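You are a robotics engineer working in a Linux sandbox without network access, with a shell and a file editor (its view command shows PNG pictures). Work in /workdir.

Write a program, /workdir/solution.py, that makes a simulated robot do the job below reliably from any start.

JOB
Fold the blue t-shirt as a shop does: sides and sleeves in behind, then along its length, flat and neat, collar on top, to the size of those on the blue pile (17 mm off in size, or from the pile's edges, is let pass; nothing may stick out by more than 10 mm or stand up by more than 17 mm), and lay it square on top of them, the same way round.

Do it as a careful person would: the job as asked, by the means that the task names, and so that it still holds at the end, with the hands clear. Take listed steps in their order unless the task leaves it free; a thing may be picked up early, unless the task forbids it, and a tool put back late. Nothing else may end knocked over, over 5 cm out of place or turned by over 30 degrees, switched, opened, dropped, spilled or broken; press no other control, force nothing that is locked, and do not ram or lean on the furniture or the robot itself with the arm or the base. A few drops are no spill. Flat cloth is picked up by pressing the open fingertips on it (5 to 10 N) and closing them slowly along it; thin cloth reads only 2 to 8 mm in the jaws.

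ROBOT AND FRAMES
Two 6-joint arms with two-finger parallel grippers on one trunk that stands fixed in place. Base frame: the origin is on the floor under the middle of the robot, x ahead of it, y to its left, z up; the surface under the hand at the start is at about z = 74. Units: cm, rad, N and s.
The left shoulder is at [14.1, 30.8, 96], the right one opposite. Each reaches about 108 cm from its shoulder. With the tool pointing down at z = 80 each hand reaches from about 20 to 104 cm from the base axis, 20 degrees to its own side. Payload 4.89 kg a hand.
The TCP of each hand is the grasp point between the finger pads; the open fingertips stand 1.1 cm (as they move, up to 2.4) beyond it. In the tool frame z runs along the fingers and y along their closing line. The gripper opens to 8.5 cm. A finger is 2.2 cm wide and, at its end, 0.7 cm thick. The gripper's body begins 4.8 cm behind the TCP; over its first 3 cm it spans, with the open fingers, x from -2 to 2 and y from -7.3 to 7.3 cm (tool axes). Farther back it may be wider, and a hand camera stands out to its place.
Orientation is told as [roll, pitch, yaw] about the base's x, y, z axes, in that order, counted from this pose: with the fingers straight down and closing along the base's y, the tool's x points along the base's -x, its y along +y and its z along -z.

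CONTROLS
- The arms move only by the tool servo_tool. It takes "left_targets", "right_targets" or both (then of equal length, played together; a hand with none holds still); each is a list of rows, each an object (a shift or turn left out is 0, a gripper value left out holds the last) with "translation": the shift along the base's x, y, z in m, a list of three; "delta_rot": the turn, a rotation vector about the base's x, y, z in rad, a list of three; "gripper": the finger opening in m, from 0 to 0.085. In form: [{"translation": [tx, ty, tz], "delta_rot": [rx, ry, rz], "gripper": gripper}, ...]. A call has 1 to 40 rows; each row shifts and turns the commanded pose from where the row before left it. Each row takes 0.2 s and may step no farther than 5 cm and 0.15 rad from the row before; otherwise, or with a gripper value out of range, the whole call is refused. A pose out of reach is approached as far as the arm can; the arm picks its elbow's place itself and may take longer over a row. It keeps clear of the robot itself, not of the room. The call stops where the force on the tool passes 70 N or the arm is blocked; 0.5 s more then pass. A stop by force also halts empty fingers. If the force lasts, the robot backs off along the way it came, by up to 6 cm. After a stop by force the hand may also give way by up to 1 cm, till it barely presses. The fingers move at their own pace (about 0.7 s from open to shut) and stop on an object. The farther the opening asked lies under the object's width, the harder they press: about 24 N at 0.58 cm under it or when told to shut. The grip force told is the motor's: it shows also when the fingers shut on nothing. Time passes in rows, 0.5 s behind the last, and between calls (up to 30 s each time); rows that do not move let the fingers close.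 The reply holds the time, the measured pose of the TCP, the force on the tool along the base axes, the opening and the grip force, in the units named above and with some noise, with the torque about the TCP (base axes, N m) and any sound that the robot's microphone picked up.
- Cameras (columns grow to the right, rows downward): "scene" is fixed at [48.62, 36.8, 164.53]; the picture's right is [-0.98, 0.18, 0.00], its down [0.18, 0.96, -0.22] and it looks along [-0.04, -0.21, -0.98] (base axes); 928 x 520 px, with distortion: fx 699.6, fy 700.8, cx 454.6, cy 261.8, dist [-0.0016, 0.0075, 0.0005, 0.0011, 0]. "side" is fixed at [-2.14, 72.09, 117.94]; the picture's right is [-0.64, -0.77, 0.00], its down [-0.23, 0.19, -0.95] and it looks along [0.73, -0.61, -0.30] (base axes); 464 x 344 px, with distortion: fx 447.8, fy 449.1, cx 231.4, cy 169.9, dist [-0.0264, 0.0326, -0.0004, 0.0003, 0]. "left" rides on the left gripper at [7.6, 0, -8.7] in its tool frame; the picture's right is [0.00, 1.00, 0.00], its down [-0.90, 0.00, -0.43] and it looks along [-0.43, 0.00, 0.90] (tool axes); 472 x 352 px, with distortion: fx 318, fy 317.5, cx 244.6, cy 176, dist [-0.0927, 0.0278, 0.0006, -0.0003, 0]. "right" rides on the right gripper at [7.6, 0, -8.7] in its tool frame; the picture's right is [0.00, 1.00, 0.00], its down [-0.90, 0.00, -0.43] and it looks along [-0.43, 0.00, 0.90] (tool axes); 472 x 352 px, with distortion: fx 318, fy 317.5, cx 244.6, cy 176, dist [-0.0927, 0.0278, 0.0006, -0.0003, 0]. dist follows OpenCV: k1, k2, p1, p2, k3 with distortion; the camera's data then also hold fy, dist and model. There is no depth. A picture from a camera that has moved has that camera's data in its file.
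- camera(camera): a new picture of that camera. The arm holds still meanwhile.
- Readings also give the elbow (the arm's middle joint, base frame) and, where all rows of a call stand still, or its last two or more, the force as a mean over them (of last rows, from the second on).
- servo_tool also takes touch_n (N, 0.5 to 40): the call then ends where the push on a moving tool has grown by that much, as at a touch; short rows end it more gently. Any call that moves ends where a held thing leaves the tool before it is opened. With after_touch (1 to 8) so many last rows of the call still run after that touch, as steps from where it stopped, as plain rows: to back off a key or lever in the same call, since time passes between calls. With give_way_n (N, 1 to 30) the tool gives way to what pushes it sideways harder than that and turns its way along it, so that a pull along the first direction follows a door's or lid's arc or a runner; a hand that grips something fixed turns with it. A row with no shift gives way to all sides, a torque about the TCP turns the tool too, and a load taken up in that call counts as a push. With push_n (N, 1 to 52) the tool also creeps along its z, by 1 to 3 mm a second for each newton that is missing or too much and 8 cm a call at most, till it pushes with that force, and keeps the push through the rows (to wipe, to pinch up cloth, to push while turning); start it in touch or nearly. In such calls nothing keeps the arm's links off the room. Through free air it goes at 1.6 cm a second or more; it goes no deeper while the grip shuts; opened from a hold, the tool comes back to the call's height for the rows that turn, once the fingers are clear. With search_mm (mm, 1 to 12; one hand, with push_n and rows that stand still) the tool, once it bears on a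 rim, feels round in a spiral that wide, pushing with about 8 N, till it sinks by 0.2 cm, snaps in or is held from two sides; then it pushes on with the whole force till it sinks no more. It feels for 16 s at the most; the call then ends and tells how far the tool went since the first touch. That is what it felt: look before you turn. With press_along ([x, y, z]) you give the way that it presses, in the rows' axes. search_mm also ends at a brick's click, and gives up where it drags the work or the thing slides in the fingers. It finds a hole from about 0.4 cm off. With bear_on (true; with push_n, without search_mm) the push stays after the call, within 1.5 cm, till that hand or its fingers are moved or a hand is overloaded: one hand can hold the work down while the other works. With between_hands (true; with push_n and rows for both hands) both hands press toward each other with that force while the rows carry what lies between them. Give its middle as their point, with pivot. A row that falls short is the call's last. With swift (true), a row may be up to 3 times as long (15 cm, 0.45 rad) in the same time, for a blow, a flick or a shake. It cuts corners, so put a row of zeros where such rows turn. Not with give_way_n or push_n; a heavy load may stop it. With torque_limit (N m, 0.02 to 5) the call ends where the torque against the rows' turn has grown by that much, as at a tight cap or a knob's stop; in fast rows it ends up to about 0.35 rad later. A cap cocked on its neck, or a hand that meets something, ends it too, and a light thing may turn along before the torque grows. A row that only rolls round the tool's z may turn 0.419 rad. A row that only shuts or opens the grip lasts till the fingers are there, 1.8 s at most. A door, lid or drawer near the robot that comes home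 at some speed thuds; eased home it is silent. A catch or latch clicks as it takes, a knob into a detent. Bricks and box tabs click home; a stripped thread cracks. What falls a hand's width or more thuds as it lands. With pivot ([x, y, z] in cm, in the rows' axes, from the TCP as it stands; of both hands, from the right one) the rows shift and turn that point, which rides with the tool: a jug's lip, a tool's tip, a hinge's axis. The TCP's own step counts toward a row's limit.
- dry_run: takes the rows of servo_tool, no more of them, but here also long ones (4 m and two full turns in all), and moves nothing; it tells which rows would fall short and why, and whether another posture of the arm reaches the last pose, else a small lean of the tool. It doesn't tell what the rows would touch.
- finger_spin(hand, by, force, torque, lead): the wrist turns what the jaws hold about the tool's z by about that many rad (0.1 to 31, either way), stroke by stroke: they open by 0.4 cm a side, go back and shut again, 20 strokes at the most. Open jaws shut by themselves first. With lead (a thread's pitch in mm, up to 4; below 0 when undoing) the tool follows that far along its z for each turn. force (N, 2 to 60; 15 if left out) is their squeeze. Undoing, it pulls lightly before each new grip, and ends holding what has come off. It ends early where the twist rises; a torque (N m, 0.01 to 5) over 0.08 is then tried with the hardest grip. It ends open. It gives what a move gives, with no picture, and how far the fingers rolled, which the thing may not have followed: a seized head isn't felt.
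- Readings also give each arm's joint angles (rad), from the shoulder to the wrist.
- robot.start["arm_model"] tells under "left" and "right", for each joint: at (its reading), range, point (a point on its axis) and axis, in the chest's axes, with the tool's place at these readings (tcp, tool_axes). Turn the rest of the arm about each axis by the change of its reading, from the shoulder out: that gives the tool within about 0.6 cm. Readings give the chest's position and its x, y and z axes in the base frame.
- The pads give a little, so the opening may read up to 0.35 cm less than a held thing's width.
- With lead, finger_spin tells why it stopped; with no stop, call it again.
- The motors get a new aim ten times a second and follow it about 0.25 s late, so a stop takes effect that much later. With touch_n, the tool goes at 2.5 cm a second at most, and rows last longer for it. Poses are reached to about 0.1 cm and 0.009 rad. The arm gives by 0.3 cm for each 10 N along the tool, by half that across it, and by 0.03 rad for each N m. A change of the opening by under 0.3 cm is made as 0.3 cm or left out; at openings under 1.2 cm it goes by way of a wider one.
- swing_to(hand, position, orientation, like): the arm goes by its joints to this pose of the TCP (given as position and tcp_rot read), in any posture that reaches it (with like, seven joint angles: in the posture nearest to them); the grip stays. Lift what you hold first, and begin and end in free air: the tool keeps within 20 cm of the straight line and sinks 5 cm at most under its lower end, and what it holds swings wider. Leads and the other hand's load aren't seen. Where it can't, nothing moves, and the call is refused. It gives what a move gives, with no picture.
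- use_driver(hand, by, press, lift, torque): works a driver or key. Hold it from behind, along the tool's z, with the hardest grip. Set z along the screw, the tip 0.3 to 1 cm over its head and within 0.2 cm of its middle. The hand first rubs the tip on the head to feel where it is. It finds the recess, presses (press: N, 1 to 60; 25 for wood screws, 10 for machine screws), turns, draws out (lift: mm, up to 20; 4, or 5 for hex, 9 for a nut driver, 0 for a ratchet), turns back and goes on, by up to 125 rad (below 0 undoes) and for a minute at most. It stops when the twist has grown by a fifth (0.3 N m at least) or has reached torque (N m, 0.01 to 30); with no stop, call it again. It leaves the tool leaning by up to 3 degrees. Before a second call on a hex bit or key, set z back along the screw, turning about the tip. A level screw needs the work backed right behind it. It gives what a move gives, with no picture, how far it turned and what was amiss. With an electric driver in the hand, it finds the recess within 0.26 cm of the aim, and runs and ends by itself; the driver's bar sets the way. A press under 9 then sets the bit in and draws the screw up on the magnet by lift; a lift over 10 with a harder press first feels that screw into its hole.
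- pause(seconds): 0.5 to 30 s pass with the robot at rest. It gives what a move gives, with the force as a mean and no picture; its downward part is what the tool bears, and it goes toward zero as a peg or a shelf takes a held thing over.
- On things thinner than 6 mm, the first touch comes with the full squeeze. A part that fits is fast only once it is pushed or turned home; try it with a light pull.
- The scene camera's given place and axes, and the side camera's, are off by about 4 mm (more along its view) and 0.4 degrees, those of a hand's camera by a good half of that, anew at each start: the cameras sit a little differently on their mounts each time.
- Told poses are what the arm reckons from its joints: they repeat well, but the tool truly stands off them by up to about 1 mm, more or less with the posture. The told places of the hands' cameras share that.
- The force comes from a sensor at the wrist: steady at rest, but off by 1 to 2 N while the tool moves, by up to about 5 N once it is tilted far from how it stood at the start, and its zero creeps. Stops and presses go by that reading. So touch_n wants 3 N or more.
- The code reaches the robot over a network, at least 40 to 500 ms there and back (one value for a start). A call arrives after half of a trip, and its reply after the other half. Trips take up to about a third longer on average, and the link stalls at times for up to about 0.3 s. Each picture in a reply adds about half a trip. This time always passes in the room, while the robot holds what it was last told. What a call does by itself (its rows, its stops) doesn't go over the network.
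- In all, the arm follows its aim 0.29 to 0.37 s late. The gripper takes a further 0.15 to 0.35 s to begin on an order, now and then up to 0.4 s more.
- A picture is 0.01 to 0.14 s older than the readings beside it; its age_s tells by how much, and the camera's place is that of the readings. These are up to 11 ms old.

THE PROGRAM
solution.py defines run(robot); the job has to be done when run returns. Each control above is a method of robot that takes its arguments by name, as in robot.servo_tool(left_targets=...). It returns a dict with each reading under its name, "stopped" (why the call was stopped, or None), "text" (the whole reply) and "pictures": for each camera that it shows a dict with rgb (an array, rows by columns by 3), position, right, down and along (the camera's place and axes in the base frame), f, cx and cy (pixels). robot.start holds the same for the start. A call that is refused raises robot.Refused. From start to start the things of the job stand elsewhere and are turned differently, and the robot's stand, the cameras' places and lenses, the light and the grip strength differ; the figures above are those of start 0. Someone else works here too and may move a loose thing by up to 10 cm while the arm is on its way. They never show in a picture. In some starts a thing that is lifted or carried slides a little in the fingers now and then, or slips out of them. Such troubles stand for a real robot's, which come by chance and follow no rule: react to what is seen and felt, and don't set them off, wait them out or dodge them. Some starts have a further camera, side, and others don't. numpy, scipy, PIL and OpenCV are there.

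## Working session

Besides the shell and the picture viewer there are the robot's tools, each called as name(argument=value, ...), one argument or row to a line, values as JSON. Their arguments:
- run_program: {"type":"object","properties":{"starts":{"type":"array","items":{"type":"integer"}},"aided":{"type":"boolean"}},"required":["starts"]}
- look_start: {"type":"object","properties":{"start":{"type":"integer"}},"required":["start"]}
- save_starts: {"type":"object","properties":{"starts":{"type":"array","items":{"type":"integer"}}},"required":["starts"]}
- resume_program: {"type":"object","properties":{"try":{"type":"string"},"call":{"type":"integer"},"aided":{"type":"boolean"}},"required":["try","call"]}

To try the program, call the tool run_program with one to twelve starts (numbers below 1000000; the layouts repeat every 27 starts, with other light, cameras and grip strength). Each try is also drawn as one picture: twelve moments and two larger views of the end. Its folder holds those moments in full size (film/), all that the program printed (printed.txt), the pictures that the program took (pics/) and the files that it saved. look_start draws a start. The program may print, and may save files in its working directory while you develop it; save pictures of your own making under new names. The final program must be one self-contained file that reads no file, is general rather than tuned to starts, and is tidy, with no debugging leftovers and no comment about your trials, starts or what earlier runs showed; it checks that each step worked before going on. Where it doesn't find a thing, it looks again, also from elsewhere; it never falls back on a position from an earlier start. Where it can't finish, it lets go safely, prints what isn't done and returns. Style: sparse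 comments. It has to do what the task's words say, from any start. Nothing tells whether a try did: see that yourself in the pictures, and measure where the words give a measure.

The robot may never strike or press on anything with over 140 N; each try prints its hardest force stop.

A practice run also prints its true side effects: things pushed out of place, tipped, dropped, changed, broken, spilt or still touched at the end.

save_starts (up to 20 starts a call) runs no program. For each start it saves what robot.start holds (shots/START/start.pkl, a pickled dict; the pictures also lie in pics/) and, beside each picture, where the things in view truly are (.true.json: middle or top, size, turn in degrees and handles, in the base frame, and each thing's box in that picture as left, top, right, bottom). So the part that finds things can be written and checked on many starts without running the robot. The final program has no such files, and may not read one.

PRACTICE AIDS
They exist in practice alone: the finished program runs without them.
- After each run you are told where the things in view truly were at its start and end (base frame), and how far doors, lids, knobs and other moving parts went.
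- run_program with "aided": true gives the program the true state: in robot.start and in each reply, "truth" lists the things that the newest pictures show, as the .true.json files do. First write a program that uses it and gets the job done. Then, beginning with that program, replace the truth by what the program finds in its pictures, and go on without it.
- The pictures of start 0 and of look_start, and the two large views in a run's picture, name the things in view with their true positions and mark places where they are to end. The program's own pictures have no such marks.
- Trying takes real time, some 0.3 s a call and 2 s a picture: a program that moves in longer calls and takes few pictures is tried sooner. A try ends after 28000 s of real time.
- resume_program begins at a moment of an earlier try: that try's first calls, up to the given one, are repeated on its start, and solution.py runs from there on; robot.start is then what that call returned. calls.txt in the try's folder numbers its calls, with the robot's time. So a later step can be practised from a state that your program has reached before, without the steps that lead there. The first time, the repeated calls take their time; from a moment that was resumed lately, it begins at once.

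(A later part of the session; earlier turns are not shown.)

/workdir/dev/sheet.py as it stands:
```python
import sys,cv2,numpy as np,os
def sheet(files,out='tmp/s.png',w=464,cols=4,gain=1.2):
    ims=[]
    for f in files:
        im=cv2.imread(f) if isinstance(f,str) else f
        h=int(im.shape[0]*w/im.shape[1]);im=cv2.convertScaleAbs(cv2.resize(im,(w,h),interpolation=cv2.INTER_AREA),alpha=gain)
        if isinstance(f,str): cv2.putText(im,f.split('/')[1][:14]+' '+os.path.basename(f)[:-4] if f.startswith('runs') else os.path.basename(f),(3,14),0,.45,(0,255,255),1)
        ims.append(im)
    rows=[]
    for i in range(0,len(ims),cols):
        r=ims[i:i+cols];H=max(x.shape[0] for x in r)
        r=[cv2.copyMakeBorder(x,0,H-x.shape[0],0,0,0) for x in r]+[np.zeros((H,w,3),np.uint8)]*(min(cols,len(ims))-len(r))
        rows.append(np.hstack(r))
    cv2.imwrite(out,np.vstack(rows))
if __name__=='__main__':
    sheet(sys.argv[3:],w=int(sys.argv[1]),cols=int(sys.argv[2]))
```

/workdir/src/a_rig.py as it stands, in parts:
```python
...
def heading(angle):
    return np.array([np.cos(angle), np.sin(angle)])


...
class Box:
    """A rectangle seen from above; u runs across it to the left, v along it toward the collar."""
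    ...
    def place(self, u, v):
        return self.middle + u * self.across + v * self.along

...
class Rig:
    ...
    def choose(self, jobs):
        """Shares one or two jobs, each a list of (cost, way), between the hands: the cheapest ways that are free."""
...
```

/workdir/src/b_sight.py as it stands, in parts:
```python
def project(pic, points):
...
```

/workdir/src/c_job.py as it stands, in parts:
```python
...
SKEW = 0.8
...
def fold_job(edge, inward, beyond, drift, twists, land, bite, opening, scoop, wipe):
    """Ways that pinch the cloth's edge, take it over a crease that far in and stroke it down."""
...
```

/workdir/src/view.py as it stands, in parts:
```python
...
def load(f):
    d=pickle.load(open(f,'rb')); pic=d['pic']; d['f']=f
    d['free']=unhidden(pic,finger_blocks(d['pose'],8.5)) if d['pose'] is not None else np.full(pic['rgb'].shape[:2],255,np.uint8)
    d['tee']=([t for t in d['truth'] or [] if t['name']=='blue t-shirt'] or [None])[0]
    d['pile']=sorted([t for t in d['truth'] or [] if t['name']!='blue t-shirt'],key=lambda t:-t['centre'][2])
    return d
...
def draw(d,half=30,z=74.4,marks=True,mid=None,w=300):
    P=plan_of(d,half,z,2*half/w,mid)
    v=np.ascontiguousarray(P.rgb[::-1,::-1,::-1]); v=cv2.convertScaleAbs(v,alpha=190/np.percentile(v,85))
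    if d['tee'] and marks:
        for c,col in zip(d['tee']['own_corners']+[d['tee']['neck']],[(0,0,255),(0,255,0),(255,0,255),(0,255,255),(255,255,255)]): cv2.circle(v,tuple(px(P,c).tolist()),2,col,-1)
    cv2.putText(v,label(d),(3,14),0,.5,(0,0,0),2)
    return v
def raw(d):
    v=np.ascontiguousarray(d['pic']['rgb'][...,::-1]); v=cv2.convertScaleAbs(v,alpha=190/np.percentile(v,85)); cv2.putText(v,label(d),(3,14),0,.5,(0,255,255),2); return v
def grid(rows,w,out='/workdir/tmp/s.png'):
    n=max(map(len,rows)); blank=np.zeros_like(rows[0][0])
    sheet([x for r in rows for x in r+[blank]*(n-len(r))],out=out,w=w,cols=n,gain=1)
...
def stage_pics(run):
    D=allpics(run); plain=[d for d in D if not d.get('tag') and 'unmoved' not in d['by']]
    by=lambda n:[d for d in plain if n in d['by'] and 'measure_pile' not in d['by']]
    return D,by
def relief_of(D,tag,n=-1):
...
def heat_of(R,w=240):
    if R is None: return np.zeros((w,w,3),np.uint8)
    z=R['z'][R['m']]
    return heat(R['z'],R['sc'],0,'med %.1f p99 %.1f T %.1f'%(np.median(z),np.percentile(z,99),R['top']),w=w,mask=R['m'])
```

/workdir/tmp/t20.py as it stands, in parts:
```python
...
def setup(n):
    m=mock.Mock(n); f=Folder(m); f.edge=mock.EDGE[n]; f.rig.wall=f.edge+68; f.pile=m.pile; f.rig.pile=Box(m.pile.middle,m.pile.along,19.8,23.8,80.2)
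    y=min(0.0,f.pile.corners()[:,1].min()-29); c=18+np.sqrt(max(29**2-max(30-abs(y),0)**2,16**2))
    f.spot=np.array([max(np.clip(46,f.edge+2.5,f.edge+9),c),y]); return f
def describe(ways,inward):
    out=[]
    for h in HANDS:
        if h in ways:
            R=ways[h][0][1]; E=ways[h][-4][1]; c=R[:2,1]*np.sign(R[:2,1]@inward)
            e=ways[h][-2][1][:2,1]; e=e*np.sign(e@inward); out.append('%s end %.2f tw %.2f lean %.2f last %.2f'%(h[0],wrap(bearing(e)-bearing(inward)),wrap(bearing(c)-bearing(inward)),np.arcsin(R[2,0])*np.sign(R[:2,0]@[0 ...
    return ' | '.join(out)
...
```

```bash
cd /workdir; python3 - <<'E'
import sys; sys.path.insert(0,'tmp')
import t20
from t20 import *
for n in range(27):
    f=setup(n); out=[]
    for dx,dy,a in ((22,0,0),(23.5,1.5,.04),(23.5,-1.5,-.04)):
        strip=Box(f.spot+[dx,dy],heading(a),17.3,43.4); crease=strip.length/2-22.3-1.8
        jobs=[]
        for s in (1,-1):
            outward = s * np.sign(strip.across[1]) * np.array([0, 0.25, 0.5])
            jobs.append(fold_job(strip.place(s*6.8,19.5),-strip.along,19.5-crease,(s*.35+SKEW)*strip.across,twists=outward, land=2.2, bite=4.0, opening=5.2, scoop=0.15, wipe=2.2))
        w=f.rig.choose(jobs); out.append(describe(w,-strip.along) if w else None)
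    print(n,f.edge,np.round(f.spot),out[0],[o is not None for o in out],flush=True)
E
```

```text
0 29 [38.  0.] l end 0.00 tw 0.00 lean 0.00 last 0.50 | r end -0.00 tw -0.00 lean 0.16 last 0.49 [True, True, True]
1 39 [46.  0.] l end 0.00 tw 0.00 lean 0.00 last 0.50 | r end -0.00 tw -0.00 lean 0.16 last 0.49 [True, True, True]
2 54 [56.  0.] l end 0.50 tw 0.50 lean -0.47 last 0.66 | r end -0.50 tw -0.50 lean 0.47 last 0.66 [True, True, True]
3 24 [34.  0.] l end 0.00 tw 0.00 lean 0.00 last 0.50 | r end -0.00 tw -0.00 lean 0.16 last 0.49 [True, True, True]
4 39 [46.  0.] l end 0.00 tw 0.00 lean 0.00 last 0.50 | r end -0.00 tw -0.00 lean 0.16 last 0.49 [True, True, True]
5 34 [43.  0.] l end 0.00 tw 0.00 lean 0.00 last 0.50 | r end -0.00 tw -0.00 lean 0.16 last 0.49 [True, True, True]
6 34 [43. -6.] l end 0.00 tw 0.00 lean 0.00 last 0.50 | r end -0.00 tw -0.00 lean 0.16 last 0.49 [True, True, True]
7 29 [38.  0.] l end 0.00 tw 0.00 lean 0.00 last 0.50 | r end -0.00 tw -0.00 lean 0.16 last 0.49 [True, True, True]
8 29 [38.  0.] l end 0.00 tw 0.00 lean 0.00 last 0.50 | r end -0.00 tw -0.00 lean 0.16 last 0.49 [True, True, True]
9 19 [34.  0.] l end 0.00 tw 0.00 lean 0.00 last 0.50 | r end -0.00 tw -0.00 lean 0.16 last 0.49 [True, True, True]
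10 29 [38.  0.] l end 0.00 tw 0.00 lean 0.00 last 0.50 | r end -0.00 tw -0.00 lean 0.16 last 0.49 [True, True, True]
11 34 [43.  0.] l end 0.00 tw 0.00 lean 0.00 last 0.50 | r end -0.00 tw -0.00 lean 0.16 last 0.49 [True, True, True]
12 24 [34.  0.] l end 0.00 tw 0.00 lean 0.00 last 0.50 | r end -0.00 tw -0.00 lean 0.16 last 0.49 [True, True, True]
13 49 [52. -9.] l end 0.50 tw 0.50 lean -0.32 last 0.63 | r end -0.25 tw -0.25 lean 0.16 last 0.53 [True, True, True]
14 19 [34.  0.] l end 0.00 tw 0.00 lean 0.00 last 0.50 | r end -0.00 tw -0.00 lean 0.16 last 0.49 [True, True, True]
15 24 [ 44. -18.] l end 0.50 tw 0.50 lean -0.32 last 0.63 | r end -0.50 tw -0.50 lean 0.32 last 0.07 [True, True, True]
16 19 [34.  0.] l end 0.00 tw 0.00 lean 0.00 last 0.50 | r end -0.00 tw -0.00 lean 0.16 last 0.49 [True, True, True]
17 34 [43. -3.] l end 0.00 tw 0.00 lean 0.00 last 0.50 | r end -0.00 tw -0.00 lean 0.16 last 0.49 [True, True, True]
18 39 [46.  0.] l end 0.00 tw 0.00 lean 0.00 last 0.50 | r end -0.00 tw -0.00 lean 0.16 last 0.49 [True, True, True]
19 34 [43.  0.] l end 0.00 tw 0.00 lean 0.00 last 0.50 | r end -0.00 tw -0.00 lean 0.16 last 0.49 [True, True, True]
20 34 [43.  0.] l end 0.00 tw 0.00 lean 0.00 last 0.50 | r end -0.00 tw -0.00 lean 0.16 last 0.49 [True, True, True]
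21 34 [43. -4.] l end 0.00 tw 0.00 lean 0.00 last 0.50 | r end -0.00 tw -0.00 lean 0.16 last 0.49 [True, True, True]
22 29 [38.  0.] l end 0.00 tw 0.00 lean 0.00 last 0.50 | r end -0.00 tw -0.00 lean 0.16 last 0.49 [True, True, True]
23 39 [46.  0.] l end 0.00 tw 0.00 lean 0.00 last 0.50 | r end -0.00 tw -0.00 lean 0.16 last 0.49 [True, True, True]
24 34 [43.  0.] l end 0.00 tw 0.00 lean 0.00 last 0.50 | r end -0.00 tw -0.00 lean 0.16 last 0.49 [True, True, True]
25 24 [34.  0.] l end 0.00 tw 0.00 lean 0.00 last 0.50 | r end -0.00 tw -0.00 lean 0.16 last 0.49 [True, True, True]
26 44 [46.  0.] l end 0.25 tw 0.25 lean 0.00 last 0.50 | r end -0.00 tw -0.00 lean 0.16 last 0.49 [True, True, True]
```

run_program(
  starts=[163,164,166,167,168,170,171,172,175,177,183,188],
  aided=true,
)

```text
start 163: the program ran to its end; ended at 346 s after 142 calls; force stops 0; side effects: none; picture: runs/022_start163/film.png
truly, at the start (base frame, cm): blue t-shirt middle [69.2, 39.2, 76.6], its own corners (two of the hem, then the upper outer ends) [[71.1, 39.4, 74.1], [65.6, 43.2, 74.1], [62.1, 45.5, 74.5], [78.3, 35.4, 74.1]], the middle of its top edge [64.3, 49.7, 74.1], 24% lying open
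truly, at the end (base frame, cm): blue t-shirt middle [72.5, 67.9, 81.3], its own corners (two of the hem, then the upper outer ends) [[79.5, 72.4, 81.2], [79.9, 65.1, 81.1], [76.6, 74.4, 82.1], [76.1, 74.2, 81.1]], the middle of its top edge [84.2, 67.8, 80.4], 29% lying open
real 2324

start 164: the program ran to its end; ended at 323 s after 149 calls; force stops 0; side effects: none; picture: runs/022_start164/film.png
truly, at the start (base frame, cm): blue t-shirt middle [81.1, -6.3, 76.6], its own corners (two of the hem, then the upper outer ends) [[82.7, -7.3, 74.1], [80.5, -1.0, 74.1], [79.0, 3.0, 74.5], [86.2, -14.7, 74.1]], the middle of its top edge [83.2, 5.0, 74.1], 24% lying open; folded blue t-shirt middle [90.9, 39.9, 79.2], turned -84.0 degrees; folded blue t-shirt middle [91.5, 39.8, 77.1], turned -82.0 degrees; folded blue t-shirt middle [92.0, 40.3, 75.0], turned -85.0 degrees
truly, at the end (base frame, cm): blue t-shirt middle [89.7, 40.4, 81.4], its own corners (two of the hem, then the upper outer ends) [[98.1, 43.4, 81.5], [98.0, 38.5, 81.1], [93.7, 45.8, 82.2], [89.2, 46.9, 81.1]], the middle of its top edge [101.5, 42.8, 80.4], 27% lying open
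real 2112

start 166: the program ran to its end; ended at 386 s after 173 calls; force stops 0; side effects: none; picture: runs/022_start166/film.png
truly, at the start (base frame, cm): blue t-shirt middle [63.6, 10.2, 76.6], its own corners (two of the hem, then the upper outer ends) [[65.3, 9.6, 74.1], [61.8, 15.3, 74.1], [59.6, 18.8, 74.5], [70.3, 3.0, 74.1]], the middle of its top edge [63.3, 21.7, 74.1], 24% lying open; folded blue t-shirt middle [68.2, 47.5, 79.2], turned -92.0 degrees; folded blue t-shirt middle [68.5, 46.8, 77.1], turned -91.0 degrees; folded blue t-shirt middle [69.1, 47.2, 75.0], turned -93.0 degrees
truly, at the end (base frame, cm): blue t-shirt middle [66.9, 47.6, 81.4], its own corners (two of the hem, then the upper outer ends) [[76.3, 49.9, 81.2], [74.0, 44.6, 81.2], [72.5, 44.7, 82.4], [67.2, 55.0, 81.1]], the middle of its top edge [78.5, 47.5, 80.4], 29% lying open; folded blue t-shirt middle [68.2, 47.7, 79.2], turned -93.0 degrees; folded blue t-shirt middle [68.5, 46.7, 77.1], turned -91.0 degrees
real 2333

start 167: the program ran to its end; ended at 371 s after 146 calls; force stops 0; side effects: none; picture: runs/022_start167/film.png
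truly, at the start (base frame, cm): blue t-shirt middle [62.6, 40.3, 76.6], its own corners (two of the hem, then the upper outer ends) [[64.4, 40.0, 74.1], [60.1, 45.1, 74.1], [57.4, 48.3, 74.5], [70.3, 34.2, 74.1]], the middle of its top edge [60.6, 51.7, 74.1], 24% lying open; folded blue t-shirt middle [70.0, 69.5, 79.2], turned -72.0 degrees; folded blue t-shirt middle [70.6, 69.0, 77.1], turned -71.0 degrees; folded blue t-shirt middle [71.0, 69.9, 75.0], turned -74.0 degrees
truly, at the end (base frame, cm): blue t-shirt middle [69.7, 68.2, 81.4], its own corners (two of the hem, then the upper outer ends) [[75.1, 73.3, 80.7], [77.9, 66.8, 80.8], [77.1, 61.8, 81.1], [72.7, 77.8, 82.0]], the middle of its top edge [80.8, 71.1, 80.4], 29% lying open
real 2366

start 168: the program ran to its end; ended at 309 s after 144 calls; force stops 0; side effects: none; picture: runs/022_start168/film.png
truly, at the start (base frame, cm): blue t-shirt middle [62.9, -6.8, 76.6], its own corners (two of the hem, then the upper outer ends) [[64.5, -7.8, 74.1], [62.3, -1.5, 74.1], [60.8, 2.5, 74.5], [68.0, -15.3, 74.1]], the middle of its top edge [65.1, 4.5, 74.1], 24% lying open; folded blue t-shirt middle [59.5, 34.8, 79.2], turned -108.0 degrees; folded blue t-shirt middle [59.5, 33.8, 77.1], turned -107.0 degrees; folded blue t-shirt middle [60.2, 34.4, 75.0], turned -110.0 degrees
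truly, at the end (base frame, cm): blue t-shirt middle [58.3, 34.3, 81.3], its own corners (two of the hem, then the upper outer ends) [[67.8, 38.0, 80.9], [64.3, 27.3, 81.0], [64.6, 35.6, 80.8], [61.2, 44.7, 79.7]], the middle of its top edge [69.8, 30.6, 80.4], 31% lying open; folded blue t-shirt middle [59.6, 35.2, 79.2], turned -109.0 degrees; folded blue t-shirt middle [59.5, 33.8, 77.1], turned -107.0 degrees; folded blue t-shirt middle [60.2, 34.3, 75.0], turned -110.0 degrees
real 2013

start 170: the program ran to its end; ended at 374 s after 166 calls; force stops 0; side effects: none; picture: runs/022_start170/film.png
truly, at the start (base frame, cm): blue t-shirt middle [59.6, 47.4, 76.6], its own corners (two of the hem, then the upper outer ends) [[61.5, 47.0, 74.1], [57.3, 52.3, 74.1], [54.7, 55.6, 74.5], [67.1, 41.0, 74.1]], the middle of its top edge [58.1, 58.8, 74.1], 24% lying open; folded blue t-shirt middle [49.3, 78.3, 79.2], turned -90.0 degrees; folded blue t-shirt middle [49.9, 77.7, 77.1], turned -89.0 degrees; folded blue t-shirt middle [50.2, 78.1, 75.0], turned -92.0 degrees
truly, at the end (base frame, cm): blue t-shirt middle [49.2, 78.2, 81.4], its own corners (two of the hem, then the upper outer ends) [[57.7, 80.8, 80.9], [56.8, 74.4, 81.2], [53.3, 83.8, 82.2], [53.1, 83.1, 81.0]], the middle of its top edge [60.6, 78.1, 80.4], 28% lying open
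real 2264

start 171: the program ran to its end; ended at 303 s after 154 calls; force stops 0; side effects: none; picture: runs/022_start171/film.png
truly, at the start (base frame, cm): blue t-shirt middle [41.5, 42.3, 76.6], its own corners (two of the hem, then the upper outer ends) [[43.2, 41.6, 74.1], [40.0, 47.4, 74.1], [37.9, 51.1, 74.5], [47.9, 34.7, 74.1]], the middle of its top edge [41.8, 53.8, 74.1], 24% lying open; folded blue t-shirt middle [48.0, 84.3, 79.2], turned -94.0 degrees; folded blue t-shirt middle [48.3, 83.4, 77.1], turned -93.0 degrees; folded blue t-shirt middle [48.8, 83.7, 75.0], turned -96.0 degrees
truly, at the end (base frame, cm): blue t-shirt middle [47.6, 84.3, 81.4], its own corners (two of the hem, then the upper outer ends) [[55.1, 86.9, 81.0], [55.0, 81.1, 81.2], [49.0, 86.8, 82.1], [54.2, 87.9, 81.3]], the middle of its top edge [59.3, 82.4, 80.3], 29% lying open
real 1981

start 172: the program ran to its end; ended at 412 s after 177 calls; force stops 0; side effects: none; picture: runs/022_start172/film.png
truly, at the start (base frame, cm): blue t-shirt middle [55.8, 33.8, 76.6], its own corners (two of the hem, then the upper outer ends) [[57.2, 32.5, 74.1], [56.3, 39.2, 74.1], [55.7, 43.3, 74.5], [59.0, 24.5, 74.1]], the middle of its top edge [60.3, 44.4, 74.1], 24% lying open
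truly, at the end (base frame, cm): blue t-shirt middle [62.2, 74.6, 81.4], its own corners (two of the hem, then the upper outer ends) [[70.1, 79.2, 80.9], [68.9, 72.7, 81.1], [68.7, 72.2, 81.9], [63.1, 82.1, 81.9]], the middle of its top edge [73.8, 74.9, 80.4], 28% lying open
real 2401

start 175: the program ran to its end; ended at 320 s after 148 calls; force stops 0; side effects: none; picture: runs/022_start175/film.png
truly, at the start (base frame, cm): blue t-shirt middle [77.5, -1.6, 76.6], its own corners (two of the hem, then the upper outer ends) [[79.2, -2.6, 74.1], [76.8, 3.7, 74.1], [75.3, 7.7, 74.5], [82.7, -10.0, 74.1]], the middle of its top edge [79.6, 9.7, 74.1], 24% lying open; folded blue t-shirt middle [71.7, 32.9, 79.2], turned -111.0 degrees; folded blue t-shirt middle [71.6, 32.1, 77.1], turned -110.0 degrees; folded blue t-shirt middle [72.3, 32.7, 75.0], turned -112.0 degrees
truly, at the end (base frame, cm): blue t-shirt middle [70.1, 32.7, 81.4], its own corners (two of the hem, then the upper outer ends) [[78.7, 31.4, 81.0], [75.8, 26.4, 81.3], [76.0, 35.3, 81.8], [73.2, 35.5, 81.1]], the middle of its top edge [81.2, 28.6, 80.4], 28% lying open
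real 2107

start 177: the program ran to its end; ended at 302 s after 144 calls; force stops 0; side effects: none; picture: runs/022_start177/film.png
truly, at the start (base frame, cm): blue t-shirt middle [49.5, -19.5, 76.6], its own corners (two of the hem, then the upper outer ends) [[51.4, -19.5, 74.1], [46.1, -15.4, 74.1], [42.7, -12.8, 74.5], [58.3, -23.9, 74.1]], the middle of its top edge [45.2, -8.8, 74.1], 24% lying open; folded blue t-shirt middle [42.2, 21.7, 79.2], turned -96.0 degrees; folded blue t-shirt middle [42.4, 20.6, 77.1], turned -95.0 degrees; folded blue t-shirt middle [43.0, 21.0, 75.0], turned -97.0 degrees
truly, at the end (base frame, cm): blue t-shirt middle [40.9, 22.3, 81.4], its own corners (two of the hem, then the upper outer ends) [[49.2, 24.5, 81.0], [48.1, 17.7, 81.1], [43.9, 24.4, 81.7], [44.6, 18.4, 81.1]], the middle of its top edge [52.8, 21.7, 80.4], 30% lying open; folded blue t-shirt middle [42.2, 22.2, 79.2], turned -97.0 degrees; folded blue t-shirt middle [42.4, 20.6, 77.1], turned -95.0 degrees
real 1920

start 183: the program ran to its end; ended at 594 s after 224 calls; force stops 0; side effects: none; picture: runs/022_start183/film.png
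truly, at the start (base frame, cm): blue t-shirt middle [58.4, -2.3, 76.6], its own corners (two of the hem, then the upper outer ends) [[60.3, -2.7, 74.1], [56.1, 2.5, 74.1], [53.5, 5.8, 74.5], [66.0, -8.7, 74.1]], the middle of its top edge [56.8, 9.1, 74.1], 24% lying open; folded blue t-shirt middle [64.2, 38.0, 79.2], turned -69.0 degrees; folded blue t-shirt middle [64.8, 37.2, 77.1], turned -67.0 degrees; folded blue t-shirt middle [65.1, 38.1, 75.0], turned -70.0 degrees
truly, at the end (base frame, cm): blue t-shirt middle [62.3, 38.3, 81.5], its own corners (two of the hem, then the upper outer ends) [[70.5, 44.6, 80.9], [70.5, 37.9, 81.4], [64.6, 36.8, 81.0], [59.1, 39.8, 80.7]], the middle of its top edge [72.5, 42.5, 80.4], 27% lying open; folded blue t-shirt middle [64.1, 38.2, 79.2], turned -69.0 degrees; folded blue t-shirt middle [64.8, 37.2, 77.1], turned -67.0 degrees; folded blue t-shirt middle [65.1, 38.1, 75.0], turned -70.0 degrees
real 3260

start 188: the program ran to its end; ended at 325 s after 148 calls; force stops 0; side effects: none; picture: runs/022_start188/film.png
truly, at the start (base frame, cm): blue t-shirt middle [71.1, 2.8, 76.6], its own corners (two of the hem, then the upper outer ends) [[72.5, 1.6, 74.1], [71.4, 8.2, 74.1], [70.7, 12.3, 74.5], [74.5, -6.4, 74.1]], the middle of its top edge [75.3, 13.6, 74.1], 24% lying open; folded blue t-shirt middle [71.5, 43.0, 79.2], turned -97.0 degrees; folded blue t-shirt middle [71.8, 41.7, 77.1], turned -96.0 degrees; folded blue t-shirt middle [72.4, 42.1, 75.0], turned -99.0 degrees
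truly, at the end (base frame, cm): blue t-shirt middle [70.7, 44.2, 81.4], its own corners (two of the hem, then the upper outer ends) [[78.2, 47.0, 81.3], [77.9, 40.9, 80.9], [75.0, 48.3, 81.8], [77.5, 45.9, 81.3]], the middle of its top edge [82.4, 42.5, 80.4], 28% lying open; folded blue t-shirt middle [71.6, 43.2, 79.2], turned -98.0 degrees
real 1961
```

```bash
cd /workdir; for s in 163 164 166 167 168 170 171 172 175 177 183 188; do echo "== $s"; grep -v "^\[....\] #" runs/022_start$s/log.txt | grep -E "again|trouble|package|bump|on pile|aimed|DONE|widths|not flat|spread" | cut -c1-170; done
```

```text
== 163
[  25] spread 0 336.2 [] 0 None 18.78
[ 187] spread 1 362.24 [] 0 None 17.16
[ 574] spread 2 1154.12 [0.93, 0.85, 0.81] 0.93 None 10.05
[ 627] spread 3 1170.8 [0.95, 0.84, 0.83] 0.95 None 9.8
[ 850] spread 4 1439.4 [0.96, 0.8, 0.74] 0.96 None 7.05
[1105] spread 5 1476.08 [0.94, 0.79, 0.78] 0.94 None 6.85
[1341] widths [17.41, 17.81, 17.61, 17.61, 17.41, 17.41, 17.61]
[1550] package [52.34, 0.21] -179.37 17.61 22.63 [-0.85, -2.59] 0.92 0.35
[1570] bump 1.5 2.6 [3.7, 0.94] 5
[1745] package [59.22, 13.87] -5.57 17.87 22.87 [-1.06, -2.76] 0.92 0.25
[1885] package [71.21, 41.53] -2.85 17.83 22.98 [-0.98, -2.77] 0.92 0.17
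[2090] on pile [-0.36, 0.47] 3.23 18.07 22.66 [0.23, 0.75] [[0.04, 0.77], [0.76, -0.34]]
[2292] on pile [-0.6, 0.52] 2.94 18.36 22.91 [-0.27, 1.05] [[-0.17, 0.97], [0.95, -0.32]]
[2310] bump 0.7 2.3 [6.9, -0.43] 5
[2310] DONE
== 164
[  36] spread 0 335.0 [] 0 None 16.84
[ 449] spread 1 1223.72 [0.94, 0.85, 0.81] 0.94 None 5.75
[ 503] spread 2 1229.44 [0.95, 0.85, 0.82] 0.95 None 5.69
[ 806] spread 3 1394.48 [0.96, 0.8, 0.73] 0.96 None 3.65
[ 849] spread 4 1403.32 [0.95, 0.81, 0.73] 0.95 None 3.83
[1087] widths [16.66, 16.46, 16.46, 16.43, 16.46, 16.86, 17.03]
[1225] package [64.36, 0.09] -175.92 17.26 22.56 [0.08, -3.97] 0.89 0.3
[1242] bump 1.5 2.8 [3.62, 7.72] 5
[1419] package [78.82, 7.49] 0.18 17.2 22.57 [-0.08, -3.5] 0.91 0.17
[1531] package [92.06, 13.92] 4.02 17.26 22.39 [-0.02, -3.21] 0.91 0.22
[1742] on pile [0.23, 0.12] 0.23 18.09 22.57 [1.09, -0.15] [[0.58, -0.04], [0.1, 0.09]]
[1994] on pile [0.26, 0.31] 0.51 18.41 23.17 [0.86, 0.37] [[0.48, 0.04], [0.62, 0.08]]
[2016] bump 0.9 2.4 [1.91, -4.71] 5
[2016] DONE
[2016] aimed 0.9 1.91 -4.71
[2086] on pile [0.27, -0.03] 0.52 18.23 22.77 [0.79, 0.51] [[0.59, 0.06], [0.08, 0.27]]
[2104] bump 0.9 2.4 [4.66, 2.04] 5
== 166
[  25] spread 0 337.72 [] 0 None 13.37
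[ 379] spread 1 1270.32 [0.92, 0.81, 0.79] 0.92 None 9.65
[ 424] spread 2 1282.76 [0.93, 0.81, 0.8] 0.93 None 9.99
[ 670] spread 3 1382.72 [0.87, 0.83, 0.81] 0.87 None -2.17
[ 722] spread 4 1222.88 [0.94, 0.81, 0.76] 0.94 None 5.25
[ 769] spread 5 1252.12 [0.94, 0.81, 0.76] 0.94 None 5.09
[ 912] trouble the shirt slipped from the fingers or the arm was stopped
[ 921] spread 6 1350.68 [0.95, 0.83, 0.78] 0.95 None -1.57
[ 967] spread 7 1232.28 [0.96, 0.79, 0.77] 0.96 None 5.43
[1003] spread 8 1291.48 [0.96, 0.79, 0.77] 0.96 None 5.0
[1217] spread 9 1397.96 [0.97, 0.74] 0.97 None 8.25
[1476] widths [16.66, 17.06, 17.06, 17.26, 17.06, 17.47, 17.87]
[1641] package [54.26, 0.02] -175.89 18.07 22.02 [0.88, -2.71] 0.94 0.12
[1659] bump 1.2 3.0 [7.72, -10.01] 5
[1857] package [61.33, 14.45] -9.78 18.07 22.46 [0.54, -2.95] 0.93 0.19
[1954] package [65.22, 21.47] -4.55 18.06 22.43 [0.58, -2.86] 0.93 0.21
[2122] on pile [-0.14, -0.27] -5.39 18.53 22.34 [0.93, -0.34] [[0.64, 0.87], [-0.73, 0.79]]
[2298] on pile [-0.16, -0.25] -5.4 19.3 22.43 [0.73, -0.04] [[0.48, 1.08], [-0.21, 0.8]]
[2316] bump 0.7 2.3 [7.65, -4.67] 5
[2316] DONE
== 167
[  26] spread 0 340.84 [] 0 None 16.93
[ 437] spread 1 1250.2 [0.93, 0.81, 0.79] 0.93 None 11.25
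[ 482] spread 2 1270.32 [0.93, 0.82, 0.79] 0.93 None 11.42
[ 703] spread 3 1370.96 [0.95, 0.82, 0.77] 0.95 None 10.65
[ 906] spread 4 1373.32 [0.94, 0.78, 0.72] 0.94 None 10.25
[1149] spread 5 1374.48 [0.96, 0.73, 0.71] 0.96 None 9.45
[1427] widths [17.6, 17.8, 17.6, 17.8, 17.8, 17.8, 17.8]
[1611] package [50.2, -0.3] 177.75 17.83 23.09 [0.31, -2.4] 0.88 0.94
[1632] bump 0.6 3.1 [4.59, -10.54] 5
[1817] package [57.81, 12.92] 14.11 18.0 23.55 [0.25, -2.5] 0.89 0.5
[1951] package [75.92, 43.84] 15.46 18.11 23.39 [0.24, -2.32] 0.89 0.58
[2133] on pile [0.02, 0.13] -0.83 18.64 22.72 [0.34, 0.18] [[0.54, 0.52], [0.16, 0.42]]
[2331] on pile [-0.72, 0.24] -0.46 18.83 23.02 [-0.7, 0.61] [[0.06, 1.54], [0.46, 0.19]]
[2349] bump 0.6 2.4 [7.61, -3.9] 5
[2349] DONE
== 168
[  26] spread 0 339.88 [] 0 None 18.12
[ 433] spread 1 1206.12 [0.94, 0.83, 0.82] 0.94 None 11.25
[ 476] spread 2 1238.88 [0.94, 0.83, 0.82] 0.94 None 10.68
[ 707] spread 3 1456.36 [0.96, 0.8, 0.74] 0.96 None 9.85
[ 995] widths [17.26, 17.26, 17.67, 17.67, 17.87, 18.05, 18.07]
[1164] package [51.05, -6.94] -173.57 18.36 23.26 [-0.65, -3.08] 0.89 0.97
[1181] bump 0.9 2.8 [4.32, 1.37] 5
[1324] package [50.46, 5.37] -23.54 18.48 23.27 [-0.94, -3.02] 0.89 1.08
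[1409] package [49.89, 10.1] -20.8 18.77 23.23 [-0.95, -3.01] 0.88 1.27
[1603] on pile [-0.13, 0.39] 1.46 19.61 23.04 [-0.07, 0.37] [[1.48, 0.89], [0.76, -0.03]]
[1881] on pile [-0.72, 0.29] 1.19 19.59 23.08 [-0.81, 0.46] [[0.56, 1.39], [0.66, 0.1]]
[1902] bump 0.8 2.1 [5.87, -4.93] 5
[1902] DONE
[1902] aimed 0.8 5.87 -4.93
[1975] on pile [-0.65, 0.16] 1.71 19.65 23.03 [-1.07, 0.31] [[0.56, 1.39], [0.55, 0.16]]
[1996] bump 0.8 2.0 [8.12, 1.07] 5
== 170
[  25] spread 0 333.56 [] 0 None 19.59
[ 351] spread 1 1169.84 [0.88, 0.81, 0.8] 0.88 None 11.65
[ 395] spread 2 1189.04 [0.93, 0.81, 0.8] 0.93 None 11.77
[ 638] spread 3 1336.88 [0.96, 0.8, 0.76] 0.96 None 10.05
[ 685] spread 4 1347.2 [0.95, 0.77, 0.77] 0.95 None 9.85
[ 903] spread 5 1432.4 [0.96, 0.8, 0.76] 0.96 None 9.45
[ 942] spread 6 1445.44 [0.98, 0.78, 0.74] 0.98 None 9.67
[1189] widths [17.04, 17.24, 17.44, 17.24, 17.44, 17.83, 17.84]
[1354] package [45.48, -0.48] -176.2 17.65 22.41 [-0.31, -3.07] 0.95 0.07
[1373] bump 1.1 2.6 [3.92, 0.3] 5
[1550] package [46.33, 15.27] -5.57 17.6 22.55 [-0.48, -3.18] 0.95 0.12
[1670] package [47.78, 52.07] -2.15 17.43 22.4 [-0.47, -3.11] 0.95 0.12
[1910] on pile [-0.46, 0.31] 2.21 18.63 22.33 [0.36, 0.33] [[0.39, 0.9], [0.39, -0.31]]
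[2143] on pile [-0.46, 0.38] 1.43 18.64 22.62 [0.25, 0.95] [[0.18, 1.0], [0.57, -0.16]]
[2162] bump 0.9 2.2 [3.9, 0.87] 5
[2162] DONE
[2162] aimed 0.9 3.9 0.87
[2223] on pile [-0.46, 0.62] 0.53 18.71 22.68 [0.11, 1.32] [[0.16, 1.03], [0.76, -0.35]]
[2242] bump 0.9 2.1 [3.9, 1.12] 5
== 171
[  22] spread 0 331.08 [] 0 None 11.35
[ 379] spread 1 1180.92 [0.92, 0.83, 0.82] 0.92 None 17.45
[ 419] spread 2 1208.48 [0.95, 0.83, 0.82] 0.95 None 16.6
[ 650] spread 3 1414.24 [0.97, 0.81, 0.77] 0.97 None 10.63
[ 691] spread 4 1410.48 [0.97, 0.83, 0.81] 0.97 None 10.99
[ 951] widths [17.07, 17.07, 17.27, 17.44, 17.47, 17.86, 17.67]
[1116] package [37.13, 1.19] -176.17 17.46 22.57 [-0.12, -2.65] 0.93 0.21
[1131] bump 1.3 2.4 [0.02, 1.47] 5
[1282] package [39.51, 16.65] -11.51 17.75 22.56 [-0.48, -2.61] 0.93 0.15
[1399] package [44.4, 58.3] -6.81 17.76 22.58 [-0.36, -2.64] 0.92 0.12
[1579] on pile [0.16, 0.37] 3.59 18.1 21.71 [0.71, 0.71] [[0.89, 0.16], [0.39, -0.49]]
[1859] on pile [0.08, 0.6] 2.81 18.6 22.58 [0.53, 1.11] [[0.79, 0.34], [0.61, -0.51]]
[1877] bump 1.0 2.3 [-5.57, -6.85] 5
[1877] DONE
[1877] aimed 1.0 -5.57 -6.85
[1939] on pile [0.05, 0.55] 2.54 18.6 22.66 [0.04, 0.49] [[0.66, 0.24], [0.55, -0.25]]
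[1957] bump 0.8 2.2 [-8.07, -3.1] 5
== 172
[  34] spread 0 333.88 [] 0 None 16.61
[ 426] spread 1 1186.76 [0.88, 0.83, 0.82] 0.88 None 11.25
[ 477] spread 2 1205.92 [0.92, 0.83, 0.83] 0.92 None 11.35
[ 736] spread 3 1395.36 [0.93, 0.84, 0.78] 0.93 None -0.12
[ 804] spread 4 1201.08 [0.94, 0.83, 0.79] 0.94 None 7.85
[ 861] spread 5 1227.48 [0.93, 0.82, 0.79] 0.93 None 7.96
[1059] spread 6 1344.0 [0.95, 0.74, 0.73] 0.95 None 9.85
[1100] spread 7 1361.8 [0.96, 0.84, 0.73] 0.96 None 9.54
[1347] widths [17.05, 17.45, 17.25, 17.45, 17.25, 17.65, 17.85]
[1526] package [44.98, -0.43] -176.15 17.65 22.83 [-0.01, -2.68] 0.93 0.11
[1546] bump 0.9 2.7 [6.17, -9.17] 5
[1702] package [50.45, 14.51] -6.16 17.91 22.85 [-0.35, -2.82] 0.92 0.27
[1851] package [61.83, 47.86] -1.62 17.61 22.86 [-0.37, -2.76] 0.93 0.24
[2077] on pile [0.02, 0.21] -1.24 18.21 22.81 [0.47, 0.08] [[0.37, 0.18], [0.27, 0.16]]
[2282] on pile [-0.21, 0.46] -1.24 18.41 23.07 [0.21, 0.63] [[-0.01, 0.75], [0.63, 0.19]]
[2301] bump 1.1 2.3 [7.64, -1.91] 5
[2301] DONE
[2301] aimed 1.1 7.64 -1.91
[2358] on pile [-0.12, 0.43] -0.45 18.42 23.03 [-0.26, 0.35] [[0.33, 0.59], [0.65, 0.2]]
[2378] bump 0.8 2.4 [7.89, 1.34] 5
== 175
[  27] spread 0 332.08 [] 0 None 17.31
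[ 371] spread 1 1216.96 [0.94, 0.83, 0.82] 0.94 None 5.95
[ 418] spread 2 1240.28 [0.93, 0.84, 0.82] 0.93 None 5.48
[ 733] spread 3 1420.88 [0.97, 0.77, 0.74] 0.97 None 3.35
[ 776] spread 4 1420.56 [0.96, 0.82, 0.75] 0.96 None 3.73
[1057] widths [16.84, 17.44, 17.44, 17.44, 17.44, 17.44, 17.44]
[1202] package [58.86, -7.31] -176.19 17.85 22.52 [0.25, -2.99] 0.93 0.14
[1223] bump 1.1 2.1 [-7.93, -8.51] 5
[1368] package [59.66, 4.44] -26.12 17.64 22.96 [0.09, -3.13] 0.93 0.04
[1464] package [60.25, 9.23] -24.0 17.65 22.91 [0.23, -3.02] 0.92 0.1
[1680] on pile [0.22, -0.1] -1.12 18.44 22.63 [0.99, -0.02] [[0.43, 0.07], [-0.08, 0.4]]
[1980] on pile [-0.58, 0.34] -1.42 18.12 22.78 [-0.16, 0.72] [[-0.64, 0.77], [0.39, 0.13]]
[1999] bump 1.0 2.2 [-6.11, -8.87] 5
[1999] DONE
[1999] aimed 1.0 -6.11 -8.87
[2072] on pile [-0.62, 0.23] -1.98 18.25 23.24 [-0.48, 0.01] [[-0.6, 0.89], [0.46, 0.75]]
[2090] bump 0.8 2.1 [5.39, 7.63] 5
== 177
[  26] spread 0 343.12 [] 0 None 13.93
[ 418] spread 1 1202.64 [0.9, 0.83, 0.82] 0.9 None 23.29
[ 465] spread 2 1249.72 [0.93, 0.83, 0.82] 0.93 None 22.72
[ 699] spread 3 1429.4 [0.98, 0.75, 0.73] 0.98 None 20.49
[ 982] widths [17.26, 17.26, 17.46, 17.46, 17.46, 17.47, 18.07]
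[1127] package [51.35, -17.13] -176.97 18.64 23.45 [-0.11, -3.09] 0.92 0.05
[1145] bump 0.7 3.5 [-6.32, -10.73] 5
[1298] package [41.53, -7.97] -9.48 18.51 23.28 [-0.24, -3.04] 0.93 0.05
[1382] package [38.08, -4.53] -8.53 18.63 23.18 [-0.16, -2.99] 0.94 0.06
[1552] on pile [0.31, 0.13] 0.61 19.26 22.95 [1.0, 0.26] [[1.1, 0.4], [0.4, 0.21]]
[1795] on pile [0.44, 0.1] 0.4 19.47 23.11 [0.92, 0.33] [[1.19, 0.31], [0.43, 0.45]]
[1816] bump 0.9 2.3 [8.11, -9.41] 5
[1816] DONE
[1816] aimed 0.9 8.11 -9.41
[1882] on pile [0.5, -0.0] 1.47 19.44 23.24 [0.97, 0.06] [[1.35, 0.31], [0.41, 0.48]]
[1902] bump 0.7 2.3 [-8.14, -10.16] 5
== 183
[  30] spread 0 330.44 [] 0 None 18.04
[ 409] spread 1 1121.88 [0.85, 0.81, 0.81] 0.85 None 11.25
[ 634] spread 2 1132.48 [0.89, 0.83, 0.8] 0.89 None 11.65
[ 914] spread 3 1265.68 [0.87, 0.85, 0.81] 0.87 [55.25, -3.97] 11.65
[1155] spread 4 1260.0 [0.88, 0.86, 0.78] 0.86 None 12.85
[1395] spread 5 1110.96 [0.83, 0.82, 0.79] 0.83 [66.91, 7.44] 18.45
[1688] spread 6 1066.04 [0.88, 0.84, 0.81] 0.84 None 9.45
[1929] spread 7 1279.64 [0.88, 0.8, 0.73] 0.88 None 8.45
[1979] spread 8 1273.4 [0.88, 0.84, 0.77] 0.88 None 9.67
[2225] spread 9 1348.24 [0.9, 0.76, 0.73] 0.9 None 9.45
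[2266] spread 10 1349.4 [0.89, 0.79, 0.77] 0.89 None 10.26
[2418] spread 11 1404.52 [0.95, 0.77, 0.75] 0.95 None 15.85
[2619] widths [16.67, 16.47, 16.87, 17.27, 17.27, 17.07, 16.84]
[2739] package [52.49, -1.87] -172.42 17.79 21.57 [-0.05, -3.07] 0.92 0.34
[2757] bump 1.5 3.3 [7.1, -8.28] 5
[2866] package [64.7, 7.85] 17.62 17.79 21.73 [0.09, -3.0] 0.91 0.32
[2924] package [71.81, 13.03] 17.92 17.85 21.49 [0.01, -2.84] 0.91 0.38
[3023] on pile [0.37, -0.45] -5.44 17.95 21.53 [1.53, -0.44] [[1.15, -0.28], [-0.96, 0.75]]
[3164] on pile [0.51, -0.3] -6.2 18.48 21.87 [1.62, -0.21] [[1.28, 0.01], [-0.49, 0.9]]
[3183] bump 1.0 2.3 [8.07, -3.42] 5
[3183] DONE
[3183] aimed 1.0 8.07 -3.42
[3225] on pile [0.6, -0.43] -5.12 18.48 21.73 [1.72, -0.36] [[1.23, -0.12], [-0.67, 0.93]]
[3246] bump 1.0 2.3 [1.57, -1.67] 5
== 188
[  27] spread 0 335.64 [] 0 None 16.82
[ 416] spread 1 1226.88 [0.94, 0.8, 0.78] 0.94 None 4.55
[ 459] spread 2 1235.24 [0.94, 0.8, 0.78] 0.94 None 4.38
[ 690] spread 3 1368.12 [0.96, 0.8, 0.72] 0.96 None 3.55
[ 739] spread 4 1368.84 [0.96, 0.83, 0.73] 0.96 None 3.61
[ 997] widths [16.8, 17.2, 17.6, 17.6, 17.6, 17.8, 17.8]
[1147] package [53.58, 1.96] -179.25 18.2 23.01 [-0.88, -3.03] 0.92 0.21
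[1165] bump 1.4 2.7 [4.65, 7.75] 5
[1326] package [63.02, 13.06] -10.77 18.32 23.06 [-0.95, -3.08] 0.91 0.17
[1414] package [66.25, 16.91] -10.64 18.36 23.1 [-0.92, -2.97] 0.91 0.15
[1595] on pile [0.81, 0.14] -0.78 18.16 22.92 [1.49, 0.04] [[1.12, -0.78], [0.32, 0.33]]
[1851] on pile [0.87, 0.16] -0.79 18.25 22.97 [1.49, 0.58] [[1.0, -0.72], [0.36, 0.36]]
[1869] bump 1.3 2.2 [-8.15, -5.37] 5
[1869] DONE
[1869] aimed 1.3 -8.15 -5.37
[1927] on pile [0.82, 0.11] -1.6 18.27 22.93 [1.29, 0.4] [[0.98, -0.46], [0.2, 0.48]]
[1946] bump 1.3 2.2 [7.85, -3.12] 5
```

```bash
cd /workdir; cat tmp/a5.py; cat tmp/a6.py; cat tmp/a12.py
```

```text
import sys; sys.path.insert(0,'/workdir/src')
from view import *
run=sys.argv[1]; S=list(map(int,sys.argv[2:])); rows=[]; w=220
for s in S:
    D,by=stage_pics(f'{run}_start{s}'); z=np.zeros((w,w,3),np.uint8)
    T=lambda tag:[d for d in D if d.get('tag')==tag]
    if len(T('smooth'))<15: continue
    row=[draw(T('line_up')[-5:][0],15,75.5,w=w,marks=False),heat_of(relief_of(D,'line_up'),w),draw(T('check')[-5:][0],15,81.7,w=w,marks=False),heat_of(relief_of(D,'check'),w)]
    row+=[heat_of(relief_of(D,'smooth',n),w) for n in range(3)]+[draw(T('smooth')[-5:][0],15,81.7,w=w,marks=False)]
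    rows.append(row)
for k in range(0,len(rows),6): grid(rows[k:k+6],w,f'/workdir/tmp/s{k//6+1}.png')
import sys; sys.path.insert(0,'/workdir/src')
from view import *
np.set_printoptions(precision=1,suppress=True,linewidth=200)
run=sys.argv[1]
def corners(d,box):
    q=box.local(np.array(d['tee']['corners'])[:,:2])
    return np.array([q[(q@s).argmax()] for s in ((1,1),(-1,1),(1,-1),(-1,-1))])
for s in map(int,sys.argv[2:]):
    D=allpics(f'{run}_start{s}'); print('==',s)
    groups=[]
    for d in D:
        if d.get('tag') in('line_up','check','smooth'):
            if not groups or groups[-1][-1]['tag']!=d['tag'] or int(d['f'][-7:-4])-int(groups[-1][-1]['f'][-7:-4])>3: groups.append([])
            groups[-1].append(d)
    for g in groups:
        d=g[0]
        if not d['tee'] or not d['pile']: continue
        t=d['pile'][0]; box=Box(t['centre'][:2],heading(np.radians(t['yaw']+90)))
        if d['tag']=='line_up': box=Box(d['tee']['centre'][:2],box.along)
        print('%-8s'%d['tag'],'TL,TR,BL,BR',*corners(d,box),'neck',box.local(np.array(d['tee']['neck'][:2])),'T %.1f'%(d['tee']['top_z']-(74 if d['tag']=='line_up' else 80.2)),d['tee']['lies_open'])
import sys,re; sys.path.insert(0,'/workdir/src')
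from view import *
out=[]
for run in sys.argv[1:]:
    for folder in sorted(glob.glob(f'runs/{run}_start*')):
        D=allpics(folder[5:])
        R=[relief_of(D,t) for t in ('line_up','check','smooth')]
        if any(r is None for r in R): continue
        f=lambda r:(np.median(r['z'][r['m']]),np.percentile(r['z'][r['m']],99)-np.median(r['z'][r['m']]),r['top'])
        out.append((f(R[0])[1],folder[5:]+' L%d '%(int(folder.split('start')[1])%27)+' | '.join('med %.1f +%.1f T %.1f'%f(r) for r in R)))
for _,l in sorted(out): print(l)
```

```bash
cd /workdir; python3 tmp/a6.py 022 163 164 166 167 168 170 171 172 175 177 183 188; python3 - <<'E'
import pickle,glob
f=sorted(glob.glob('/workdir/runs/022_start166/p*.pkl'))[-5]
d=pickle.load(open(f,'rb'))
for t in d['truth']: print(t)
E
```

```text
== 163
check    TL,TR,BL,BR [9.8 8.9] [-7.9 12.2] [  6.7 -11.1] [-10.6 -10. ] neck [-0.1 11.2] T 3.2 0.29
== 164
check    TL,TR,BL,BR [9.2 8.2] [-7.6  9.7] [  7.4 -10.9] [ -8.9 -10.7] neck [ 1.3 11.1] T 3.1 0.28
check    TL,TR,BL,BR [ 7.  10.3] [-7.3  9.7] [  7.4 -11.4] [ -8.9 -10.8] neck [ 1.7 10.8] T 3.2 0.27
== 166
check    TL,TR,BL,BR [8.1 9.8] [-9.8  9.3] [  8.8 -10.6] [ -7.7 -11.8] neck [ 0.3 10.3] T 3.3 0.29
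== 167
check    TL,TR,BL,BR [8.3 8.4] [-9.7 10.9] [  6.6 -11.8] [-10.8 -11. ] neck [-1.7 10.5] T 3.1 0.29
== 168
line_up  TL,TR,BL,BR [12.8  5.4] [-3.4 12.6] [  3.5 -14.6] [-12.2  -5.2] neck [ -4.4 -11.3] T 3.8 0.28
check    TL,TR,BL,BR [9.1 9. ] [-10.9  11. ] [  6.3 -11.2] [-11.2 -10.7] neck [-1.3 11.1] T 3.2 0.31
check    TL,TR,BL,BR [9.4 8.7] [-10.7  11.1] [  6.3 -11.3] [-11.3 -10.8] neck [-1.  11.1] T 2.9 0.31
== 170
check    TL,TR,BL,BR [9.4 9.3] [-7.2 11.8] [  7.8 -10.7] [-10.2  -9.9] neck [-0. 11.] T 3.1 0.29
check    TL,TR,BL,BR [9.3 9.9] [-7.5 12. ] [  7.9 -10.3] [-10.   -9.8] neck [-0.2 11.3] T 3.1 0.28
== 171
check    TL,TR,BL,BR [9.7 9.8] [-8.9 10.5] [  8.  -10.3] [-9.  -9.5] neck [-0.8 11.6] T 3.3 0.28
check    TL,TR,BL,BR [9.8 9.7] [-8.4 10.7] [  8.1 -10.4] [ -8.8 -10.1] neck [-1.1 11.5] T 3.0 0.29
== 172
check    TL,TR,BL,BR [9.3 9.6] [-8.9 10.6] [  7.3 -10.7] [ -8.9 -11.1] neck [-0.1 10.9] T 3.6 0.28
check    TL,TR,BL,BR [9.7 9. ] [-8.7 10.6] [  7.3 -10.8] [ -9.  -11.2] neck [ 0.2 10.7] T 3.3 0.28
== 175
line_up  TL,TR,BL,BR [11.9  3.9] [-4.  12.6] [  3.  -13.8] [-11.4  -6.1] neck [ -4.7 -11.2] T 3.9 0.27
check    TL,TR,BL,BR [7.6 8.5] [-9.2 10.1] [  7.4 -11.3] [-10.3 -10.5] neck [-0.4 10.1] T 3.3 0.28
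check    TL,TR,BL,BR [7.7 8.5] [-9.3  9.6] [  7.5 -11.3] [-10.2 -11. ] neck [-0.6 10.1] T 3.2 0.28
== 177
line_up  TL,TR,BL,BR [9.8 8.4] [-7.4 10.9] [  6.9 -12.3] [-9.6 -9.1] neck [ -1.3 -11.8] T 3.7 0.27
check    TL,TR,BL,BR [9.4 9.3] [-8.2 10.6] [  8.5 -11.1] [ -8.9 -11.1] neck [ 0.6 10.7] T 3.1 0.3
check    TL,TR,BL,BR [9.9 8.9] [-7.8 10.6] [  8.6 -11.5] [ -8.9 -11.2] neck [ 0.8 10.6] T 2.9 0.3
== 183
line_up  TL,TR,BL,BR [ 6.1 11.1] [-9.9  7. ] [10.7 -9. ] [ -5.9 -11.6] neck [  2.1 -10.5] T 4.8 0.25
check    TL,TR,BL,BR [8.1 9.5] [-8.5  9.1] [  9.2 -10. ] [ -7.6 -11.8] neck [0.7 9.7] T 4.0 0.27
check    TL,TR,BL,BR [8.4 9.3] [-8.1  9.1] [  9.3 -10.3] [ -7.6 -11.8] neck [1.  9.4] T 3.7 0.27
== 188
check    TL,TR,BL,BR [9.9 9.1] [-7.2 10.4] [  8.8 -10.6] [ -8.3 -11.5] neck [ 1.1 10.8] T 3.7 0.28
check    TL,TR,BL,BR [9.8 9.1] [-7.8 10.1] [  8.9 -10.6] [ -8.2 -11.5] neck [ 0.8 10.8] T 3.7 0.28
{'name': 'blue t-shirt', 'centre': [66.9, 47.6, 81.4], 'corners': [[56.0, 40.6, 80.9], [77.0, 37.4, 81.0], [78.4, 55.3, 81.1], [58.1, 57.0, 82.1]], 'top_z': 83.5, 'own_corners': [[76.3, 49.9, 81.2], [74.0, 44.6, 81.2], [72.5, 44.7, 82.4], [67.2, 55.0, 81.1]], 'lies_open': 0.29, 'neck': [78.5, 47.5, 80.4]}
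{'name': 'folded blue t-shirt', 'centre': [68.2, 47.7, 79.2], 'size': [18.9, 22.9, 2.1], 'yaw': -93.0, 'tilt': 0, 'foot_top_z': [78.2, 80.2]}
{'name': 'folded blue t-shirt', 'centre': [68.5, 46.7, 77.1], 'size': [18.9, 22.9, 2.1], 'yaw': -91.0, 'tilt': 0, 'foot_top_z': [75.8, 78.3]}
{'name': 'folded blue t-shirt', 'centre': [69.1, 47.1, 75.0], 'size': [18.9, 22.9, 2.1], 'yaw': -93.0, 'tilt': 0, 'foot_top_z': [73.8, 76.2]}
```

```bash
cd /workdir; cat > tmp/a13.py <<'E'
import sys; sys.path.insert(0,'/workdir/src')
from view import *
run=sys.argv[1]; S=list(map(int,sys.argv[2:])); rows=[]; w=240
for s in S:
    D,by=stage_pics(f'{run}_start{s}'); z=np.zeros((w,w,3),np.uint8)
    T=lambda tag:[d for d in D if d.get('tag')==tag]
    if not T('check'): continue
    M=by('misfit')
    row=[draw(T('line_up')[-5:][0],15,75.5,w=w,marks=False),heat_of(relief_of(D,'line_up'),w),draw(M[0],15,81.7,w=w,marks=False),draw(T('check')[0],15,81.7,w=w,marks=False),heat_of(relief_of(D,'check',0),w)]
    for d in T('side')[:2]:
        r=raw(d); uv=project(d['pic'],np.array(d['tee']['centre'] if d['tee'] else [0,0,0],float)).astype(int)
        x=np.clip(uv[0]-150,0,172); y=np.clip(uv[1]-150,0,52); row.append(cv2.resize(r[y:y+300,x:x+300],(w,w),interpolation=cv2.INTER_AREA))
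    rows.append(row)
for k in range(0,len(rows),6): grid(rows[k:k+6],w,f'/workdir/tmp/s{k//6+1}.png')
E
python3 tmp/a13.py 022 163 164 166 167 168 170 171 172 175 177 183 188
```

```text
(no output)
```

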